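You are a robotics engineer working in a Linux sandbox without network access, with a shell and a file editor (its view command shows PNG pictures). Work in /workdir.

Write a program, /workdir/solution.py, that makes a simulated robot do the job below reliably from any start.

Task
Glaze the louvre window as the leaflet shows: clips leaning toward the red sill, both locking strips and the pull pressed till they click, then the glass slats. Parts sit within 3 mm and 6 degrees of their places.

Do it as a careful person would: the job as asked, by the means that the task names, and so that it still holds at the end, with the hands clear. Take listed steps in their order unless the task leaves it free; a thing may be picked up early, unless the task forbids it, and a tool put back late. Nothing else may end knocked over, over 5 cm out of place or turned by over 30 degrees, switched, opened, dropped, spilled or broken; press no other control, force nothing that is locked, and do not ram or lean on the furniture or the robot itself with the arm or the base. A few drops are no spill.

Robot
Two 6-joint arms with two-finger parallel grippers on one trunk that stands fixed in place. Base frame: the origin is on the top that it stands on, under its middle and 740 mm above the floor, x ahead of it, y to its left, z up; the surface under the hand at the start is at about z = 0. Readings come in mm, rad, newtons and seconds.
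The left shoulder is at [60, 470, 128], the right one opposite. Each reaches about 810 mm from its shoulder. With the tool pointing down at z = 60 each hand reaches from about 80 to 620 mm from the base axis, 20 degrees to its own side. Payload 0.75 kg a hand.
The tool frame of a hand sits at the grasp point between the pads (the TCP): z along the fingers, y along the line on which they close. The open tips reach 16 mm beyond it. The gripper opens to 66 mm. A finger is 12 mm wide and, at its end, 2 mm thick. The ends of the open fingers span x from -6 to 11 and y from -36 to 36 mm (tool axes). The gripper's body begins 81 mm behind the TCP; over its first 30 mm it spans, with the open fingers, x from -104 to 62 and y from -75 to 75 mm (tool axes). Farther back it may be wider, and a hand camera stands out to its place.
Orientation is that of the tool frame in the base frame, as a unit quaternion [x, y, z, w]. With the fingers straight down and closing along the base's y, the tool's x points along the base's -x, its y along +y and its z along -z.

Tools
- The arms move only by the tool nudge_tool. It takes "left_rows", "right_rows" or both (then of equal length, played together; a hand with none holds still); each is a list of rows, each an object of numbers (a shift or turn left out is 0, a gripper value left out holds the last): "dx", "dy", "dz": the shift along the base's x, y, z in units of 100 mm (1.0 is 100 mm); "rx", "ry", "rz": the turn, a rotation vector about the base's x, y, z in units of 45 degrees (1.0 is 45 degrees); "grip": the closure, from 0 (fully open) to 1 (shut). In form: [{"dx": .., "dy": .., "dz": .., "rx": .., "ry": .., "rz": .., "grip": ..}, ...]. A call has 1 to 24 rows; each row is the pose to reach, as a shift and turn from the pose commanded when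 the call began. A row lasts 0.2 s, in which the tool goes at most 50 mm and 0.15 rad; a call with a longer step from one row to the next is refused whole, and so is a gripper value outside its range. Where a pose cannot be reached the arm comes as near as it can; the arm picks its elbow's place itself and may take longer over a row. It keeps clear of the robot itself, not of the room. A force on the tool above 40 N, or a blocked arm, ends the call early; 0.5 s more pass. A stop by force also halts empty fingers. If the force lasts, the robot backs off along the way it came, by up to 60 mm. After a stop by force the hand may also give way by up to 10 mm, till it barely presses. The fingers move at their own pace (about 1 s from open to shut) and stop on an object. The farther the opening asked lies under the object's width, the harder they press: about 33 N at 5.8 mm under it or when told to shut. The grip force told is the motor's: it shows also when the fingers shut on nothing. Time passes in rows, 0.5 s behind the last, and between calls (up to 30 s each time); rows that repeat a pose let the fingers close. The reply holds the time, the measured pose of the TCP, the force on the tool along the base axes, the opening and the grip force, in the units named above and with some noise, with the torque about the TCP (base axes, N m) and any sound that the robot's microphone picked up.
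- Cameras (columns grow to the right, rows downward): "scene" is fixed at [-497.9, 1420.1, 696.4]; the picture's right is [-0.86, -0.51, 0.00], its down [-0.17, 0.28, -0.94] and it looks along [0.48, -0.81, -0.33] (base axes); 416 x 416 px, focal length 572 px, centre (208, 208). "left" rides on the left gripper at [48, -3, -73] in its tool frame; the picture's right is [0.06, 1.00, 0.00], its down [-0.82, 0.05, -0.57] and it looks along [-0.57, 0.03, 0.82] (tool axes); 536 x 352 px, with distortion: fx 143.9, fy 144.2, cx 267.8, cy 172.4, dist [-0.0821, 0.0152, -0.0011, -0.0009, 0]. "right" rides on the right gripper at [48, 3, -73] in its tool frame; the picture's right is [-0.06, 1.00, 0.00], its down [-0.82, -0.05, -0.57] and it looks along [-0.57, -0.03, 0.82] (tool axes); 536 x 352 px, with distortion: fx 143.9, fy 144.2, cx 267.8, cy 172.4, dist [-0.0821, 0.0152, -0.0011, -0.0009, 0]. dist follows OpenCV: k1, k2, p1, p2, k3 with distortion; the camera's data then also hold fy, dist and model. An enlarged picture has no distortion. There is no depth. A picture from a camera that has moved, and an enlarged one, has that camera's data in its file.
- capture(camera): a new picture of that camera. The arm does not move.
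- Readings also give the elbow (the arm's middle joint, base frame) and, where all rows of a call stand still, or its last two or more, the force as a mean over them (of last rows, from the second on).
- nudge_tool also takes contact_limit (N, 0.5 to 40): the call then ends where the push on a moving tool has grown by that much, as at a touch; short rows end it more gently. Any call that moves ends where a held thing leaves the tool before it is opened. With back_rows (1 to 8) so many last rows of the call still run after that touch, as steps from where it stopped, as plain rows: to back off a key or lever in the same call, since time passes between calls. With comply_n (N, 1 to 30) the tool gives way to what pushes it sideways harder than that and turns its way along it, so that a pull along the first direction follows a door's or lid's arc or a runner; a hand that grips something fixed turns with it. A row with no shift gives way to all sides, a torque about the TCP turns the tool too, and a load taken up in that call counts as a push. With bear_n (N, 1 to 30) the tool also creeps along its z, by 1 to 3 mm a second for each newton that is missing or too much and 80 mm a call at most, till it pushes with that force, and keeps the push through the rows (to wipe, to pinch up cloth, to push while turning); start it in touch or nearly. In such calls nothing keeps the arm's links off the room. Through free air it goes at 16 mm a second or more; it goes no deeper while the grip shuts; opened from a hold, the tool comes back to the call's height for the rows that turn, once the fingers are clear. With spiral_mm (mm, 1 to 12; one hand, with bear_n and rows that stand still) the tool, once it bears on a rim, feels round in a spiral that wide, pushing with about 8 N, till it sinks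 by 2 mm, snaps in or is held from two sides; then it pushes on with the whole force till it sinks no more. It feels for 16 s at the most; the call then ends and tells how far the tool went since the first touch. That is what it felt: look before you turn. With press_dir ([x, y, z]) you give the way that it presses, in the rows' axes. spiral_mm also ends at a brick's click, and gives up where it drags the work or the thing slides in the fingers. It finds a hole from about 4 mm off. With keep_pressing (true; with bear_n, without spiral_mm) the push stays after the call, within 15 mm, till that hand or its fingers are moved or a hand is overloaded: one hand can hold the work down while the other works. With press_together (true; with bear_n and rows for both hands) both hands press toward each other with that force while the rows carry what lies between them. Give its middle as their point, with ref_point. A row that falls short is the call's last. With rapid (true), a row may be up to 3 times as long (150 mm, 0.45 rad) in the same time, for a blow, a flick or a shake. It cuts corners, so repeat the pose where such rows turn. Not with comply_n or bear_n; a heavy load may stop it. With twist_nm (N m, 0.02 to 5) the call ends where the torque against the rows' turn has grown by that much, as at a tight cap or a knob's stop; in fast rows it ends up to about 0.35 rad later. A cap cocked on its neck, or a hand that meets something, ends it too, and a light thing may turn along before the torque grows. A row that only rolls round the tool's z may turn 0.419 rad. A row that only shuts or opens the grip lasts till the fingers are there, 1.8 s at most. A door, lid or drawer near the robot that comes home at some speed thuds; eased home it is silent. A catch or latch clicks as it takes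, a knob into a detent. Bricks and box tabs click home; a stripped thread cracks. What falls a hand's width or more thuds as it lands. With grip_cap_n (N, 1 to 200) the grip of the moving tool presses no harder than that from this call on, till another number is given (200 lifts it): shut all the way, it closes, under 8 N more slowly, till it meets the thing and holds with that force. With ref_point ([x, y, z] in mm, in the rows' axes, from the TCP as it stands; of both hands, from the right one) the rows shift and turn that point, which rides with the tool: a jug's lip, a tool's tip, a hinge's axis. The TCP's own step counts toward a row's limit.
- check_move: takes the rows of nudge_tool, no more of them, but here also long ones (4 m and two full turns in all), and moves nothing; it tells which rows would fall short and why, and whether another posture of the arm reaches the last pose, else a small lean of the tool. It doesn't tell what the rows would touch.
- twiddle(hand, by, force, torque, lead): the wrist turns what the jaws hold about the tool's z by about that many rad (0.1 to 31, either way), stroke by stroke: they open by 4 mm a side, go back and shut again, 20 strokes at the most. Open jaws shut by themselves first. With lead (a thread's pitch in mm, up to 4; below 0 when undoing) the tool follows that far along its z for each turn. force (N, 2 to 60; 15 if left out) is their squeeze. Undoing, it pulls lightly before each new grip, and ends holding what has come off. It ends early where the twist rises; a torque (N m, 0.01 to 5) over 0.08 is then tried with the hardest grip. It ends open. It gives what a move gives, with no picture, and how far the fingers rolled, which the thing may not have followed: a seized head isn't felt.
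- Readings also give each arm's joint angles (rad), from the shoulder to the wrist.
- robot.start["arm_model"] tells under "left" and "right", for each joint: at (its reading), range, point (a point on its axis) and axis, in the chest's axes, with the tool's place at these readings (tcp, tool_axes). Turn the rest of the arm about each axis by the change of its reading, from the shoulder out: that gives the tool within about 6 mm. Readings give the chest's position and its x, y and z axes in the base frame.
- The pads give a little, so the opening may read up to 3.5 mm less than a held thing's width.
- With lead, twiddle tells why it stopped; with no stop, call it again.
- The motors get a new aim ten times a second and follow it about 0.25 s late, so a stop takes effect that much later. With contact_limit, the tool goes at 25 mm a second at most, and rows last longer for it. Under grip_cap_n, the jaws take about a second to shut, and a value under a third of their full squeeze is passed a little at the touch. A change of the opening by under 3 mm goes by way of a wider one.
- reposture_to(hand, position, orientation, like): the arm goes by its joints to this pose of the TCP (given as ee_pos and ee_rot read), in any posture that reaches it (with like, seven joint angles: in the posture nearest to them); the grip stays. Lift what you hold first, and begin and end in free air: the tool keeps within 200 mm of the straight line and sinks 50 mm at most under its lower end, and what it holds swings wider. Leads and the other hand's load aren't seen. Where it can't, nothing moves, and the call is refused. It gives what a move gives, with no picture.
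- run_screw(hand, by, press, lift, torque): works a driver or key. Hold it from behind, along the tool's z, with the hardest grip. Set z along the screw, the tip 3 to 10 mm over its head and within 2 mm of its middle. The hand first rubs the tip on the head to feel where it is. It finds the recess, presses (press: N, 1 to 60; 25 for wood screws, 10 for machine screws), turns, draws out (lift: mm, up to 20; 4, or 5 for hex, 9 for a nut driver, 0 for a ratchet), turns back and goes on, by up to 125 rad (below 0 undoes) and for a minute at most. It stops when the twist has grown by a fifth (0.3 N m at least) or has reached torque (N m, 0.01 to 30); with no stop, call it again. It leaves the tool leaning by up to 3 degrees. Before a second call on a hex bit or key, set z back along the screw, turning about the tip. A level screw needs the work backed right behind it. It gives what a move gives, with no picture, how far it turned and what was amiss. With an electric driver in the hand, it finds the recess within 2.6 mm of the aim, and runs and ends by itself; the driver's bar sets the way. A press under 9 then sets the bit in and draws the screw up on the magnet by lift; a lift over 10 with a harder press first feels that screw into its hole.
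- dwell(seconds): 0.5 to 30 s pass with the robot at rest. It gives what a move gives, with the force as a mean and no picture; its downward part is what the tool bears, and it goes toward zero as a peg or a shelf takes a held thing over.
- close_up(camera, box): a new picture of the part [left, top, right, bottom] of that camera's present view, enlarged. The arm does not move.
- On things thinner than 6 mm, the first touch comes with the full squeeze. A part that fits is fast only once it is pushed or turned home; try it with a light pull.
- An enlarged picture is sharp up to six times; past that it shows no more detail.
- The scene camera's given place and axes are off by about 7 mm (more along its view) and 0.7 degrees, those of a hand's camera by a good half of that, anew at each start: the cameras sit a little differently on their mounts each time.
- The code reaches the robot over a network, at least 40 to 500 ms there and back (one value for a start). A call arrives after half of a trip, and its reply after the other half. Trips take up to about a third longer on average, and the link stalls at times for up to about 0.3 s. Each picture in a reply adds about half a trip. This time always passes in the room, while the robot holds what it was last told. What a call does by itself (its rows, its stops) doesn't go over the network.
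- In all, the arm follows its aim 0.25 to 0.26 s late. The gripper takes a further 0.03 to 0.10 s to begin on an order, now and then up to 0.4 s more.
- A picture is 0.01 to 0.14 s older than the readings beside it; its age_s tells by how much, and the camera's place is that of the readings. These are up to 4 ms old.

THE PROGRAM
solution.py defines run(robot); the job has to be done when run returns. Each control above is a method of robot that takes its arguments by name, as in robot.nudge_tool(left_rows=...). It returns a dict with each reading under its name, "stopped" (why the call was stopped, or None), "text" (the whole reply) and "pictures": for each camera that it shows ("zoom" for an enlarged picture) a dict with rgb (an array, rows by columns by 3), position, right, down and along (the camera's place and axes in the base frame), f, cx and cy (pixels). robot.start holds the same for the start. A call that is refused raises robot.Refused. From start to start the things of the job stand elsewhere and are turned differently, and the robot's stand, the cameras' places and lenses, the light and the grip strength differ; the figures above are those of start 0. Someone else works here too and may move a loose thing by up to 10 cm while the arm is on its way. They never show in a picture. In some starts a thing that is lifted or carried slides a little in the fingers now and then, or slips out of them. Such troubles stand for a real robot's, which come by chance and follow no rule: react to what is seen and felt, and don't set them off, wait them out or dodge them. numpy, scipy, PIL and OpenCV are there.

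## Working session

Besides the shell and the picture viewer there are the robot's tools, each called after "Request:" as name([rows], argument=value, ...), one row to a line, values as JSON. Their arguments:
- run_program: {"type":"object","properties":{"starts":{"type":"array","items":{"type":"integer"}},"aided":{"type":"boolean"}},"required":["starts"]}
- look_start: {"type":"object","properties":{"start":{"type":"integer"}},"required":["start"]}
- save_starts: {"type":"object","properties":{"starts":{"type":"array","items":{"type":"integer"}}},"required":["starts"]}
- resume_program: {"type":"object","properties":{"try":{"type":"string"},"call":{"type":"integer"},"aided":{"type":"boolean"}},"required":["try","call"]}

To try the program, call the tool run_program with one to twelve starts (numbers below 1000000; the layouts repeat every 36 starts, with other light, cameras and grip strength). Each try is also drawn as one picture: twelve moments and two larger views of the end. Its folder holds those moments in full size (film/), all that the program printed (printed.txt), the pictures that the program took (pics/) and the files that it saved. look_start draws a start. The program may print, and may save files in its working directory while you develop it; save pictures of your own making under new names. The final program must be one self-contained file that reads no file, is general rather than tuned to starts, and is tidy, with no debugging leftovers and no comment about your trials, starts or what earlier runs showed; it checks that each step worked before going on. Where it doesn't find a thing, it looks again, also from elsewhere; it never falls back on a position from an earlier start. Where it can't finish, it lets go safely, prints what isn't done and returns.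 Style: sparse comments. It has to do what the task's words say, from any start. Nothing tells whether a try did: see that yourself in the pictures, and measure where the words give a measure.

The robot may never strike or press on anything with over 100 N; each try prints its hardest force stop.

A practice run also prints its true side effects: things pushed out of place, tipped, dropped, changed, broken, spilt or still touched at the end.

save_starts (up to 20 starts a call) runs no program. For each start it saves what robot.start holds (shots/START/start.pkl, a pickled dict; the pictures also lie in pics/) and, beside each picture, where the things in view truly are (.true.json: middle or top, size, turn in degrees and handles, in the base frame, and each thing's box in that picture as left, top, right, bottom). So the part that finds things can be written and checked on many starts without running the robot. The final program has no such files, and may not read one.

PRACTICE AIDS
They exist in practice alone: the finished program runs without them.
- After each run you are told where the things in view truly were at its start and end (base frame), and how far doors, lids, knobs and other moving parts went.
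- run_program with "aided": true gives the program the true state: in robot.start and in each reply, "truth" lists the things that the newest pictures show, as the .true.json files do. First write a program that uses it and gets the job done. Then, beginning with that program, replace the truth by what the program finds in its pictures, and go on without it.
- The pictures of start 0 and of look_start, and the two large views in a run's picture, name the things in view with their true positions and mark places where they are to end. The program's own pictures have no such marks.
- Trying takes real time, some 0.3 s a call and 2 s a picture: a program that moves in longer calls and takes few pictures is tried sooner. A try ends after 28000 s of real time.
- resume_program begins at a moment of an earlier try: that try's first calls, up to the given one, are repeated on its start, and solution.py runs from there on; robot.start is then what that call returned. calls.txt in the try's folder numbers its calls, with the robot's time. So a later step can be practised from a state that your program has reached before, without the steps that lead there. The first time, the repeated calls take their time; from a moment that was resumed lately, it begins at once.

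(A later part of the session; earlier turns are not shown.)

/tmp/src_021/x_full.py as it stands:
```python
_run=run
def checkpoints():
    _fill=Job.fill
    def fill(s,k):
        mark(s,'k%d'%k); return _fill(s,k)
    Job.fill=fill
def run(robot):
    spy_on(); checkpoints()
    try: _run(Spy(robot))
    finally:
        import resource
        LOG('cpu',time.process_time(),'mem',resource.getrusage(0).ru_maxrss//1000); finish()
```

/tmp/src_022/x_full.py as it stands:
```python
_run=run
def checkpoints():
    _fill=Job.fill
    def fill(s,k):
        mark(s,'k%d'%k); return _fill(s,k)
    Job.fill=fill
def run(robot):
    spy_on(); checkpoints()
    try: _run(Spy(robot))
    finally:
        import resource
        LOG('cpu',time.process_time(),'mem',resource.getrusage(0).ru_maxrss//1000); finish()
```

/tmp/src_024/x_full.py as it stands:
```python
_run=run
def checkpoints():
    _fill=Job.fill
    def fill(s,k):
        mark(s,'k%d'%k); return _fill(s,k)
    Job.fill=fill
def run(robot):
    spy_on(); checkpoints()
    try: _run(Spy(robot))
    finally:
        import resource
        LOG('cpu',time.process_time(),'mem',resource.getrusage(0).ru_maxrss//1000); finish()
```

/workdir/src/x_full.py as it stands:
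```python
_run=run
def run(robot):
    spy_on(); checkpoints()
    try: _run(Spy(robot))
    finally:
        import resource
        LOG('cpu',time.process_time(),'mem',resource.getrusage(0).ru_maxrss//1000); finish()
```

Request:
resume_program(try="024_start90", call=320)

```text
start 90: the program ran to its end; ended at 1019 s after 172 calls; force stops 0; side effects: none; picture: runs/026_start90/film.png
truly, at the start (base frame, mm): louvre window frame middle [264.0, 139.0, 20.0], turned 5.0 degrees; slat clip middle [64.0, -162.0, 11.0], turned -120.0 degrees; slat clip middle [567.0, -190.0, 11.0], turned 103.0 degrees; slat clip middle [166.0, -353.0, 11.0], turned -95.0 degrees; slat clip middle [418.0, -302.0, 11.0], turned -23.0 degrees; slat clip middle [140.0, -283.0, 12.0], turned 129.0 degrees; slat clip middle [347.0, -314.0, 13.0], turned 75.0 degrees; glass slat middle [205.0, 465.0, 51.0], turned -90.0 degrees; glass slat middle [265.0, 465.0, 51.0], turned -90.0 degrees; glass slat middle [325.0, 465.0, 51.0], turned -90.0 degrees; locking strip middle [305.0, -58.0, 16.0], turned -90.0 degrees; locking strip middle [305.0, -112.0, 16.0], turned -90.0 degrees; brass pull middle [508.0, -109.0, 18.0], turned 71.0 degrees; leaflet middle [624.0, 221.0, 133.0], turned -96.0 degrees
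truly, at the end (base frame, mm): louvre window frame middle [264.0, 139.0, 20.0], turned 5.0 degrees; slat clip middle [138.0, 213.0, 52.0], turned 5.0 degrees; slat clip middle [145.0, 138.0, 52.0], turned 5.0 degrees; slat clip middle [151.0, 64.0, 52.0], turned 5.0 degrees; slat clip middle [388.0, 85.0, 52.0], turned 5.0 degrees; slat clip middle [381.0, 160.0, 52.0], turned 5.0 degrees; slat clip middle [375.0, 235.0, 52.0], turned 5.0 degrees; glass slat middle [205.0, 465.0, 51.0], turned -90.0 degrees; glass slat middle [265.0, 465.0, 51.0], turned -90.0 degrees; glass slat middle [258.0, 217.0, 63.0], turned 5.0 degrees; locking strip middle [397.0, 157.0, 42.0], turned 5.0 degrees; locking strip middle [130.0, 133.0, 42.0], turned 5.0 degrees; brass pull middle [275.0, 17.0, 49.0], turned 85.0 degrees
done 3
```

```bash
cd /workdir; awk '/^> insert/,/^END/' runs/026_start90/log.txt | grep -vE 'sight|fit ' | cut -c1-150
```

```text
> insert #357 t752 cpu5 right 6
   #360 r insert w20.2 z65.5 miss [-0.2  0.7  0.2] [ 0.1 -0.1  0.1] F [-1.  0.  2.]
   tips [[0.5, 1.9, 14.0], [0.8, 1.9, 13.3]]
   #364 r enter_pegs w20.2 z61.5 miss [ 0.6  1.2 -1.5] [-0.1  0.1 -0.2] F [ 3. 17. -2.]
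   #365 r settle w20.2 z59.5 miss [0.7 0.8 0. ] [-0.   0.1 -0.1] F [ 4. 17. -2.]
   #366 r settle w20.2 z59.6 miss [0.6 0.6 0.1] [ 0.   0.1 -0.2] F [ 4. 15. -2.]
   #367 r settle w20.2 z59.8 miss [0.5 0.5 0.3] [-0.   0.1 -0.2] F [ 3. 16. -2.]
   #368 r enter_pegs w19.8 z57.0 miss [-0.5  2.2  5. ] [-0.1 -0.6 -0. ] F [ 1.  6. 11.]
   heights [7.19 9.61]
   #369 r enter_pegs w19.8 z57.0 miss [-0.3  2.4  5. ] [ 0.1 -1.1 -0.2] F [ 1. 14.  3.]
   wiggled [ 6.42 10.92]
   #370 r enter_pegs w19.8 z52.6 miss [ 0.9 -1.4  0.7] [0.1 0.2 0.2] F [ -0. -11.  -0.]
   wiggled [3.96 3.12]
   tips [[0.1, -1.6, 4.9], [0.8, -1.6, 0.7]]
   #373 r insert w19.8 z50.1 miss [-0.2 -0.3  3.9] [ 0.  -0.1 -0.1] F [ 1. 15. -2.]
   heights [0.81 1.03]
   #374 r insert w19.8 z50.1 miss [0.2 0.5 0.1] [ 0.1 -0.2  0. ] F [ 2. 12. -0.]
   #376 r back_off w28.1 z82.1 miss [-0.6 -0.2 -0.6] [ 0.1 -0.  -0.1] F [ 2. 16.  0.]
> press #376 t786 cpu6 ('strip', [125.0, 132.0, 41.0])
   #381 l press w0.0 z72.0 miss [-0.5 -1.2  0.2] [0.  0.2 0.1] F [ 1. -1.  4.]
   #382 l settle w0.0 z63.7 miss [-0.4 -0.4 -0.1] [0.  0.3 0.1] F [-1. -0.  4.]
   #383 nudge_tool | None | heard: snap
   #383 l press w0.0 z57.9 miss [-0.4  0.   3.1] [-0.1  0.1 -0.3] F [-2. -0. 10.]
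   #384 l back_off w0.0 z127.2 miss [ 0.2 -1.9  0.4] [-0.1  0.1 -0. ] F [-0. -0. -5.]
END 6 0.90 off 1.0 apart 2.4 turned 2.7 [-0.35  0.57  0.82  0.27  2.65  0.2 ] 1 pic 13
> insert #407 t860 cpu9 left 7
   #410 l insert w20.2 z64.1 miss [-1.1  0.3 -0.4] [ 0.3  0.2 -0.1] F [ 1. -0.  3.]
   tips [[-1.7, -2.9, 11.8], [-0.5, -2.9, 14.4]]
   #414 l enter_pegs w20.2 z62.8 miss [ 0.6 -0.3 -0. ] [-0.  -0.2 -0.2] F [-8. 10. -2.]
   #415 l settle w20.2 z56.3 miss [-0.5  1.  -3.1] [0.1 0.  0.1] F [-1.  2.  0.]
   #416 l settle w20.2 z59.3 miss [ 0.4  0.3 -0. ] [-0.1  0.   0. ] F [-10.  12.   0.]
   #417 l enter_pegs w20.2 z50.5 miss [-0.6  0.4 -1.4] [0.3 0.3 0.1] F [-4.  5.  2.]
   heights [1.14 2.36]
   tips [[-0.6, 0.5, 0.8], [-0.3, 0.5, 1.7]]
   #420 nudge_tool | None | heard: snap
   #420 l insert w20.2 z49.6 miss [ 0.3 -0.8  3.5] [-0.7  0.1 -0.1] F [-13.  14.   3.]
   heights [0.3  0.83]
   #421 l insert w20.2 z49.7 miss [0.  0.1 0.1] [ 0.1  0.1 -0. ] F [-8. 11. -6.]
   #423 l back_off w28.1 z83.0 miss [0.1 0.2 0.5] [ 0.1 -0.   0.3] F [-11.  14.  -2.]
END 7 0.85 off 0.6 apart 1.1 turned 1.8 [ 0.19  0.6   0.06  0.12  1.79 -0.05] 2 pic 23
> insert #438 t912 cpu12 right 8
   #441 r insert w24.5 z72.7 miss [-0.4 -0.6 -0.8] [0.  0.1 0. ] F [1. 1. 3.]
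   tips [[-0.8, -0.9, 17.0]]
   #445 r enter_pegs w24.5 z71.7 miss [0.5 0.7 1.4] [-0.4 -0.   0.1] F [2. 3. 2.]
   #446 r settle w24.5 z65.9 miss [-0.2 -0.9 -0.9] [-0.2  0.1 -0.1] F [1. 2. 3.]
   #447 r settle w24.5 z65.1 miss [-0.2 -2.3 -1.7] [ 0.2  0.2 -0.1] F [ -4. -14.  -0.]
   #448 r settle w24.5 z66.0 miss [ 0.2 -0.9 -0.8] [ 0.   0.  -0.1] F [ -4. -14.  -2.]
   #449 r enter_pegs w24.5 z59.3 miss [-0.1 -0.   0. ] [0.1 0.1 0. ] F [0. 2. 4.]
   heights [4.03]
   #450 nudge_tool | None | heard: snap
   #450 r insert w24.5 z56.0 miss [0.5 0.5 3.7] [-0.  -0.2 -0. ] F [ 2.  7. 11.]
   heights [0.73]
   #451 r insert w24.5 z56.1 miss [-0.  -0.1  0.1] [-0.1 -0.   0. ] F [-2. -7. -4.]
   #453 r back_off w32.4 z91.5 miss [ 0.5 -0.2  1.6] [-0.1  0.1  0.1] F [ 1.  0. -5.]
END 8 0.91 off 0.7 apart 0.8 turned 0.4 [ 0.03 -0.38  0.57 -0.12 -0.35 -0.  ] 3 pic 31
> insert #470 t968 cpu14 left 9
   #474 l insert w4.3 z151.7 miss [-1.3 -0.7 -0.8] [0.1 0.3 0.1] F [  4. -13.  -2.]
   tips [[-1.2, -0.7, 78.3], [-1.2, -1.0, 75.4]]
   #478 l enter_slat w4.3 z159.8 miss [-0.2 -1.1 -1.5] [ 0.1  0.2 -0. ] F [-5. 13. -5.]
   #479 l settle w4.3 z155.4 miss [-0.4 -0.5 -0.8] [0.1 0.1 0. ] F [  5. -14.  -2.]
   #481 l enter_slat w4.3 z132.6 miss [ 1.4 -1.  -0. ] [-0.2  0.4  0.1] F [  6. -12.  -2.]
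   tips [[0.6, -4.9, 57.1], [0.6, -4.6, 52.8]]
   #485 l insert w4.3 z85.0 miss [0.5 0.5 3. ] [-0.1 -0.  -0.1] F [-0. -2.  8.]
   heights [-0.83 -0.62]
   #486 l insert w4.7 z85.2 miss [-0.   0.3  0.2] [-0.1  0.  -0.1] F [-1.  2. -2.]
   #488 l back_off w12.6 z114.0 miss [ 0.8 -2.   0.7] [-0.1 -0.   0.2] F [-3. 10. -2.]
END 9 0.87 off 0.9 apart 1.3 turned 0.4 [-0.49  0.66 -0.3  -0.38  0.13 -0.16] 3 pic 41
```

```bash
cd /workdir && cat mk.sh && wc -l src/*.py && ./mk.sh x_full.py && wc solution.py && ls runs | tail -5
```

```text
#!/bin/bash
cd /workdir
export LC_ALL=C
if [ -z "$1" ]; then cat src/[a-w]*_*.py > solution.py; else cat src/[a-w]*_*.py src/x_dev.py src/$1 > solution.py; fi
python3 -m py_compile solution.py && wc -l solution.py
   170 src/a_geo.py
   188 src/b_shapes.py
   113 src/c_kinds.py
   318 src/d_vision.py
   144 src/dz_find.py
   268 src/e_arm.py
   139 src/f_rig.py
   150 src/g_plan.py
   197 src/h_job.py
   423 src/i_job.py
    40 src/x_ctl.py
    99 src/x_dev.py
    43 src/x_e1.py
    25 src/x_e2.py
    31 src/x_e3.py
    32 src/x_e4.py
    21 src/x_foot.py
     7 src/x_full.py
    45 src/x_meas.py
     8 src/x_res.py
    42 src/x_survey.py
     8 src/x_tmp.py
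  2511 total
2216 solution.py
  2216  13643 110864 solution.py
024_start90
024_start91
024_start99
025_start90
026_start90
```

```bash
cd /workdir && cat src/i_job.py
```

```text
# ---------------------------------------------------------------- handling parts

ATTEMPTS = 12


def squared(kind, grip, planned):
    """The grip after the pads have centred the part and turned its faces to theirs."""
    centre, closing = apply(grip @ inv(planned), PAD), planned[1, :3]
    if kind.spine:
        closing = unit(closing - kind.spine[0][:3, 2] * (closing @ kind.spine[0][:3, 2]))
    turn = twist(np.r_[0, 0, 0, np.cross(grip[:3, :3] @ closing, (0, 1, 0))])
    return shift(centre[0], 0, centre[2]) @ turn @ shift(*-centre) @ grip


class Job(Scene):
    """Picks the parts up, passes them from hand to hand and sets them in."""

    failures = 0  # tries at setting the carried part in, with its present grip

    @property
    def holder(self):
        return next((arm for arm in self.arms if arm.held), None)

    @property
    def locked(self):
        """Whether a click has been heard for each strip and pull that is in."""
        return self.rig.clicks >= sum(bool(part.kind.buttons) for part in self.parts if part.place is not None)

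    def approach(self, arm, part, grip, opening):
        """Go to the standoff and measure the part from there; a long one also from beside it."""
        kind, shots, bodies = part.kind, [], self.bodies()
        standoff = part.T @ inv(grip) @ shift(z=-STANDOFF)
        peeks = arm.solve(standoff @ shift(y=np.array([-35, 35, -20, 20])))
        room = np.minimum(arm.room(peeks, bodies, opening), 10)
        if kind.long and room.max() > 4:
            arm.go(peeks[room.argmax()], bodies, opening)
            shots.append(self.rig.snap(arm, part.corners(8)))
            arm.glide(standoff, step=10)
        else:
            arm.go(arm.solve(standoff), bodies, opening)
        shots.append(self.rig.snap(arm, part.corners(8)))
        for doubt in (kind.doubt(3, 1.5 if kind.long else 3), kind.doubt(6, 5)):
            T, quality, _ = fit(kind.solid, part.T, shots, doubt, loose=spread(.15, .05) if kind.long else None,
                                bodies=self.bodies(part), starts=100)
            if quality > (FAIR_FIT if part is self.carried else GOOD_FIT):
                part.T = T
                return
        raise Trouble(f'the {kind.name} is not where it was')

    def grasp(self, arm, part, grip, width):
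        """Move in from the standoff and shut the fingers on the part."""
        name, tool = part.kind.name, part.T @ inv(grip)
        arm.way_out, opening = tool @ shift(z=-STANDOFF), arm.width
        arm.glide(tool @ shift(z=-24), step=8)
        arm.settle(tool @ shift(z=-15), PAD, (opening - width) / 8, 3)
        arm.glide(tool, step=3, free=False)
        if norm(apply(arm.tool(), PAD) - apply(tool, PAD)) > 2.5:
            arm.glide(tool @ shift(z=1), free=False)
        if norm(apply(arm.tool(), PAD) - apply(tool, PAD)) > 4:
            raise Trouble(f'the fingers met something at the {name}')
        held = squared(part.kind, inv(arm.tool()) @ part.T, grip)
        arm.fingers(0)
        LOG('   width %.1f of %.1f' % (arm.width, width))
        if not max(part.kind.widths.min() * .6 - 1, 2) < arm.width < width + 2.5:
            arm.fingers(opening)
            raise Trouble(f'the fingers did not close on the {name}')
        arm.held, arm.way_out, self.carried, self.failures = (part.kind, held), None, part, 0

    def check_grip(self, arm, shots):
        """Measure how the part sits in the hand."""
        (kind, grip), part, tool = arm.held, self.carried, arm.tool()
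        loose = spread(.15, .05) if len(shots) > 1 else None
        for doubt in (spread((2, 1, 2), (1, 2.5, 1)), spread((5, 1.5, 5), (3, 9, 3))):
            T, quality, _ = fit(kind.solid, tool @ grip, shots, doubt, tool @ shift(*PAD), loose,
                                bodies=self.bodies(), starts=100)
            if quality > GOOD_FIT:
                arm.held, part.T = (kind, inv(tool) @ T), T
                return
        raise Trouble(f'the {kind.name} is not made out in the hand')

    def glance(self, arm):
        """Check the grip with the hand's own camera, which sees a long part only edge on."""
        part = self.carried
        part.T = arm.tool() @ arm.held[1]
        if arm.width < min(part.kind.widths) / 2:
            raise Trouble(f'the {part.kind.name} has slipped out')
        if not part.kind.long:
            self.check_grip(arm, [self.rig.snap(arm, part.corners(8))])

    def examine(self, arm):
        """Find the grip anew with both cameras."""
        part = self.carried
        part.T = arm.tool() @ arm.held[1]
        side, reach = arm.tool()[:3, 1], 110 + part.kind.solid.radius
        shots = [self.view(arm.other, part.points(), reach, lambda toward: -2 * abs(toward @ side), part, part.corners(30)),
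                 self.rig.snap(arm, part.corners(30))]
        tool = arm.tool()
        swivels = tool @ shift(*PAD) @ ry([0, -12, 12, -25, 25, -45, 45]) @ shift(*-PAD) @ arm.held[1]
        quality, T = max((fit(part.kind.solid, guess, shots, spread((5, 1.5, 5), (2, 6, 2)), tool @ shift(*PAD),
                              spread(.7, .2), bodies=self.bodies(), starts=100)[1::-1] for guess in swivels),
                         key=lambda found: found[0])
        LOG('   examine %.2f' % quality, D6(part.T, T), 'pic', len(PICS)); [keep('examine %.2f' % quality, shot, [(part.kind.solid, T)]) for shot in shots]
        if quality < GOOD_FIT:
            raise Trouble(f'the {part.kind.name} is not made out in the hand')
        arm.held, part.T = (part.kind, inv(tool) @ T), T

    def pick(self, plan):
        """Take up the handiest loose part of the plan's kind."""
        def loose():
            return [part for part in self.parts if part.kind is plan.kind and part.place is None]

        if not loose():
            for arm in self.arms:
                self.park(arm)
            self.list_parts(self.look_round(self.bodies(), 30))
        if not loose():
            raise Trouble(f'no {plan.kind.name} is in sight')
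        part = min(loose(), key=lambda part: min(plan.first(part.T, self.bodies(part))[0], 30) + 6 * part.tries)
        part.tries += 1
        self.locate(part)
        cost, *choice = plan.first(part.T, self.bodies(part))
        LOG('   plan %.1f' % cost, *([choice[0].name, apply(inv(choice[1]), PAD).round(), inv(choice[1])[:3, 2], *choice[2:]] if choice else []))
        arm, grip, width, opening = choice or snatching(self.arms, part.kind, part.T, self.bodies(part))
        self.park(arm.other, arm.solve(part.T @ inv(grip)))
        self.approach(arm, part, grip, opening)
        self.grasp(arm, part, grip, width)
        part.home = part.T
        up = part.T[:3, 2] * np.sign(part.T[2, 2]) * 70 if part.kind is SLAT else (0, 0, 50)
        arm.way_out = shift(*up) @ arm.tool()
        arm.back_off()
        if cost == np.inf and part.kind is not SLAT:
            self.lay_down(arm)
            part.tries = -1
            raise Trouble(f'the {part.kind.name} had to be moved into the open')
        self.glance(arm)

    def hand_over(self, giver, grip, width):
        taker, part = giver.other, self.carried
        give = meeting(giver, grip, width, self.bodies())
        self.park(taker, give)
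        giver.go(give, self.bodies())
        self.glance(giver)
        self.approach(taker, part, grip, width + PICK_PLAY)
        self.grasp(taker, part, grip, width)
        self.release(giver, STANDOFF)
        self.park(giver)
        self.glance(taker)

    def release(self, arm, back):
        arm.held, arm.way_out = None, arm.tool() @ shift(z=-back)
        arm.fingers(arm.width + PLACE_PLAY + 1)
        arm.back_off()

    def bring(self, plan):
        """Pass the carried part between the hands till one can set it in; gives the turn in which it goes in."""
        plan.least -= 3
        for done in range(4):
            arm, options = self.holder, []
            while len(options) < 3 and all(cost > len(options) * HANDOVER_COST + 1.5 for cost, _ in options):
                (cost,), (choice,) = plan.onward(arm, arm.held[1][None], np.array([arm.width + 1]), len(options))
                options.append((cost + (3 * done * len(options) if options else 2 * self.failures), choice))
            hops = np.argmin([cost for cost, _ in options])
            cost, choice = options[hops]
            LOG('   bring', arm.name, np.array([c for c, _ in options]))
            if cost == np.inf:
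                break
            if not hops:
                return choice
            self.hand_over(arm, *choice)
        self.lay_down(self.holder)
        raise Trouble(f'the {plan.kind.name} was not held so that it could go in')

    def watch(self, arm, part, goal):
        """Put the free camera where it sees the part and its place from the side."""
        kind, holder = part.kind, arm.other
        part.T = holder.tool() @ holder.held[1]
        tips = apply(goal @ shift(z=kind.travel), kind.tips)
        points = np.r_[part.points()[::2], np.resize(tips, (20, 3)) + RNG.normal(size=(20, 3)) * (3, 3, 0) + (0, 0, 3)]
        across = unit(tips[0] - tips[1]) if kind.long else unit((holder.tool() @ holder.mount)[:3, 3] - tips[0])
        for last in (False, False, True):
            try:
                arm.go(arm.viewpoint(points, 110 + kind.solid.radius, self.bodies(),
                                     lambda toward: 3 * abs(toward[:, 2] - .6) + 2.5 * abs(toward @ across),
                                     self.bodies()), self.bodies(), OPEN)
                return
            except Trouble:
                if last:
                    raise

    def insert(self, arm, k, turn):
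        """Set the carried part into its place and press it home."""
        rig, part, (kind, place) = self.rig, self.carried, PLACES[k]
        low, high = kind.solid.low - 12, kind.solid.high + (12, 12, 21 + kind.travel)

        def above(up, change=np.eye(4)):
            return rig.frame @ place @ shift(z=up) @ change @ turn @ inv(arm.held[1])

        def offsets():
            """How far each tip still is from its seat."""
            return apply(inv(rig.frame @ place) @ arm.tool() @ arm.held[1] @ inv(turn), kind.tips) - kind.tips

        def heights():
            return offsets()[:, 2]

        def look():
            part.T = arm.tool() @ arm.held[1]
            shots = [rig.snap(each, box(*zip(low, high), rig.frame @ place)) for each in (arm.other, arm)]
            self.sight(shots, part)
            self.check_grip(arm, shots)
            LOG('   tips', offsets().round(1).tolist())

        def clicked():
            return bool(kind.buttons) and rig.clicks > clicks

        def enter(attempt):
            """Get the tips in; tells whether they are."""
            if kind is SLAT:
                self.enter_slat(arm, above, (-1) ** attempt, (0, 2, -2, -3.5, 3.5)[attempt])
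                look()
                return heights().max() < kind.travel - 6
            self.enter_pegs(arm, above, heights, kind, apply(arm.held[1] @ inv(turn), kind.tips))
            for reach in (7, 10, None) if kind is STRIP else ():
                if not clicked():
                    look()
                if clicked() or not reach or not heights().min() < kind.travel - 3 < heights().max():
                    break
                self.swing(arm, above, kind.tips[heights().argmin()], reach)
            return clicked() or heights().max() < kind.travel - (3 if kind is STRIP else 1.5)

        self.failures += 1
        self.park(arm.other, arm.solve(above(kind.aloft)))
        arm.go(arm.solve(above(kind.aloft)), self.bodies())
        part.T, clicks = arm.tool() @ arm.held[1], rig.clicks
        if not self.frame_fresh:
            self.sight([rig.snap(arm)], part)
        arm.way_out, self.frame_fresh = above(kind.aloft), False
        arm.glide(above(kind.travel + 30), above(kind.travel + 10), step=9)
        self.watch(arm.other, part, rig.frame @ place)
        for attempt in range(5):
            look()
            if enter(attempt):
                for depth in (3,) if kind is STRIP else (3, 7):
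                    if not (clicked() if kind.buttons else heights().mean() < (3 if kind is SLAT else 1.5)):
                        arm.glide(above(-depth, shift(*offsets().mean(0)[:2])), step=2.5, free=False)
                        LOG('   heights', heights())
                if clicked() or heights().mean() < 4:
                    arm.glide(arm.tool(), free=False)
                    part.T, part.place, self.carried = arm.tool() @ arm.held[1], k, None
                    return self.release(arm, 35)
            arm.glide(shift(*(rig.frame @ place)[:3, 2] * (kind.travel + 10 - heights().min())) @ arm.tool(), free=False)
        self.frame_lost = True
        raise Trouble(f'the {kind.name} does not go in')

    @staticmethod
    def enter_pegs(arm, above, heights, kind, tips):
        """Lower the tips into their holes; where they land on the rim, feel round for them."""
        arm.glide(above(kind.travel + 6), step=2)
        arm.settle(above(kind.travel + 2.5), tips, 1, 3)
        arm.glide(above(kind.travel - 5), step=1.5, free=False)
        LOG('   heights', heights())
        for radius in (1.8, 3, 4.2):
            if heights().mean() > kind.travel - 2.2:
                ring = apply(rz(np.linspace(0, 360, round(6 + 2 * radius)) + 90 * radius), (radius, 0, 0))
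                arm.glide(*above(kind.travel - 5, pose(p=ring)), above(kind.travel - 5), step=9, free=False)
                LOG('   wiggled', heights())

    @staticmethod
    def swing(arm, above, peg, reach):
        """Swing a strip about the peg that is in, so that the other drops in too."""
        turns = spin(2, np.array([1, -1, 0]) * reach / (2 * PEG_Y))
        arm.glide(*above(2, shift(*peg) @ turns @ shift(*-peg)), step=1.2, free=False)

    @staticmethod
    def enter_slat(arm, above, end, aside):
        """Dip one corner into its clip, slide it against the web, then lower the other; each sways to find its groove."""
        share = np.linspace(0, 1, 17)[1:]
        sway = np.sin(4 * np.pi * share)
        arm.glide(above(78, dipped(end, -5, DIP, aside)))
        arm.settle(above(72, dipped(end, -5, DIP, aside)), PAD, 1.2, 2)
        arm.glide(*above(72 - 12 * share, dipped(end, -5, DIP, aside + 2.5 * sway)),
                  *above(55, dipped(end, np.array([-5, 3]), DIP, aside)),
                  *above(55, dipped(end, 2.5, DIP - 3.5 * share, aside, sway)), above(54), step=2.5, free=False)

    def press(self, part, button):
        """Press on a fitted part with the shut fingers, harder and harder till it clicks."""
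        n, clicks = 500, self.rig.clicks
        lean, (way, roll) = RNG.uniform(0, 40, n), RNG.uniform(0, 360, (2, n))
        tools = self.rig.frame @ PLACES[part.place][1] @ shift(*button) @ rz(way) @ ry(180 + lean) @ rz(roll) @ shift(*-FINGERTIP)
        rows = shift(z=np.array([0, 30, 70])) @ tools[:, None]
        costs = np.array([rate(arm, rows, np.zeros(n), self.bodies(part), 0) + (lean / 25) ** 2
                          + .3 * abs(arm.solve(tools) - arm.q).max(1) for arm in self.arms])
        if costs.min() == np.inf:
            return
        arm, (tool, _, lifted) = self.arms[costs.argmin() // n], rows[costs.argmin() % n]
        self.park(arm.other, arm.solve(lifted))
        arm.go(arm.solve(lifted), self.bodies(), 0)
        arm.way_out = lifted
        arm.glide(shift(z=15) @ tool, step=8)
        arm.settle(shift(z=7) @ tool, FINGERTIP, 2, 2)
        for depth in range(2, 24, 3):
            arm.glide(shift(z=-depth) @ tool, step=2.5, free=False)
            if self.rig.clicks > clicks or arm.push > 20:
                break
        arm.back_off()

    def lock(self):
        """Press the strips and the pull, the latest first, while a click is missing."""
        for part in sorted((part for part in self.parts if part.place is not None), key=lambda part: -part.place):
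            for button in part.kind.buttons:
                if not self.locked:
                    self.press(part, button)

    def inspect(self, part, arms=()):
        """See that the part sits in its place, first from where these arms are; else it counts as loose."""
        kind, place = PLACES[part.place]
        for _ in range(3):
            shots = [self.rig.snap(arm, part.corners(30)) for arm in arms] or [
                self.view(arm, part.points(), 130 + kind.solid.radius, lambda toward: 3 * abs(toward[:, 2] - .75),
                          part, part.corners(30)) for arm in self.arms]
            self.sight(shots, part)
            goal = min(self.rig.frame @ place @ kind.seat @ kind.turns, key=lambda T: angle(T, part.T))
            T, quality, _ = fit(kind.solid, goal, shots, kind.doubt(2, 2), loose=spread(.15, .05), bodies=self.bodies(part))
            off, arms = norm(apply(T, kind.solid.middle) - apply(goal, kind.solid.middle)), ()
            LOG('END', part.place, '%.2f off %.1f apart %.1f turned %.1f' % (quality, off, kind.apart(T, goal), angle(T, goal)), D6(goal, T), self.rig.clicks, 'pic', len(PICS)); [keep('end %.2f' % quality, shot, [(kind.solid, T)]) for shot in shots]
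            if quality > FAIR_FIT and off < 3 and kind.apart(T, goal) < 6:
                return
        if not (kind.buttons and self.locked):
            part.T, part.place, part.tries = T, None, -9
            raise Trouble(f'the {kind.name} does not sit in its place')

    def lay_down(self, arm):
        """Put a slat back in its rack, and any other part on a free spot of the table."""
        (kind, grip), part, n = arm.held, self.carried, 4000
        upright = twist(RNG.normal(size=(n, 6)) * (0, 0, 0, .4, .4, 0)) @ DOWN @ grip
        lying = rz(RNG.uniform(0, 360, n)) @ np.where(RNG.random((n, 1, 1)) < .5, part.home, upright)
        lying[:, :3, 3] = 0
        lying[:, :2, 3] = RNG.choice(self.spots, n) - apply(lying, kind.centre)[:, :2]
        lying[:, 2, 3] = 2 - apply(lying, kind.solid.corners)[..., 2].min(1)
        gap = clearance(apply(lying, kind.balls[:, :3]) * (1, 1, 0), 35, self.bodies() + FIXTURES, -999)
        reach = norm(apply(lying, kind.centre) - shoulder(arm.side) * (1, 1, 0), axis=1)
        cost = apply(lying, kind.centre)[:, 2] / 4 + abs(reach - 390) / 80 - gap / 10 + np.where(gap > -15, 0, np.inf)
        best = np.argsort(cost)[:400]
        lying, cost = lying[best], cost[best]
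        if kind is SLAT:
            lying, cost = np.r_[shift(z=1) @ part.home @ kind.turns, lying], np.r_[np.full(len(kind.turns), -50), cost]
        tools = lying @ inv(grip)
        rows = np.stack([tools, shift(z=70) @ tools, tools @ shift(z=-35)], 1)
        cost += rate(arm, rows, np.full(len(rows), round(arm.width + PLACE_PLAY)), self.bodies(), -1)
        if cost.min() == np.inf:
            raise Trouble(f'there is no room to lay the {kind.name} down')
        tool, lifted, _ = rows[cost.argmin()]
        self.park(arm.other, arm.solve(lifted))
        arm.go(arm.solve(lifted), self.bodies())
        arm.glide(tool, free=False)
        part.T, self.carried = arm.tool() @ grip, None
        self.release(arm, 35)

    def recover(self):
        """Get the hands clear and learn what is held and where the frame is."""
        self.rig.call('dwell', seconds=1)
        for arm in sorted(self.arms, key=lambda arm: arm.held is not None):
            if arm.held and arm.width < 2:
                self.carried.T, arm.held = arm.tool() @ arm.held[1], None
                with suppress(Trouble):
                    arm.fingers(8)
            arm.back_off()
        if self.carried and not self.holder:
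            dropped, self.carried = self.carried, None
            self.search(dropped)
        if self.frame_lost:
            arm = self.holder.other if self.holder else self.arms[0]
            self.park(arm.other)
            points = apply(self.rig.frame, lathe(((220, 40), (100, 40)), 8))
            self.regain_frame([self.view(arm, points, 380, lambda toward: 4 * abs(toward[:, 2] - .9) + toward @ side, None)
                               for side in apply(rz([0, 120, 240]), (1, 0, 0))])
        if self.holder:
            self.examine(self.holder)

    def fill(self, k):
        """Bring a part into the k-th place, trying again after any trouble."""
        kind, place = PLACES[k]
        for attempt in range(ATTEMPTS):
            try:
                if attempt:
                    self.recover()
                for part in self.parts:
                    if part.place == k:
                        self.lock()
                        return self.inspect(part)
                if not self.carried:
                    self.pick(Plan(self.arms, kind, self.rig.frame @ place, self.bodies()))
                turn = self.bring(Plan(self.arms, kind, self.rig.frame @ place, self.bodies()))
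                arm, part = self.holder, self.carried
                self.insert(arm, k, turn)
                watching = (arm.other, arm) if self.locked else ()
                self.lock()
                return self.inspect(part, watching)
            except Trouble:
                if attempt == ATTEMPTS - 1:
                    raise

    def finish(self):
        """Lay down what is still held and move both hands away."""
        steps = [arm.back_off for arm in self.arms] + [lambda: self.holder and self.lay_down(self.holder)]
        for step in steps + [lambda arm=arm: self.park(arm) for arm in self.arms]:
            try:
                step()
            except Trouble as trouble:
                print(trouble)


def run(robot):
    job, done = Job(robot), 0
    try:
        job.take_stock()
        for done in range(len(PLACES)):
            job.fill(done)
        print('The window is glazed.' if job.locked else 'All parts are in, but not every click was heard.')
    except Trouble as trouble:
        print(f'Stopped: {trouble}. Not fitted:', ', '.join(kind.name for kind, _ in PLACES[done:]))
    job.finish()
```

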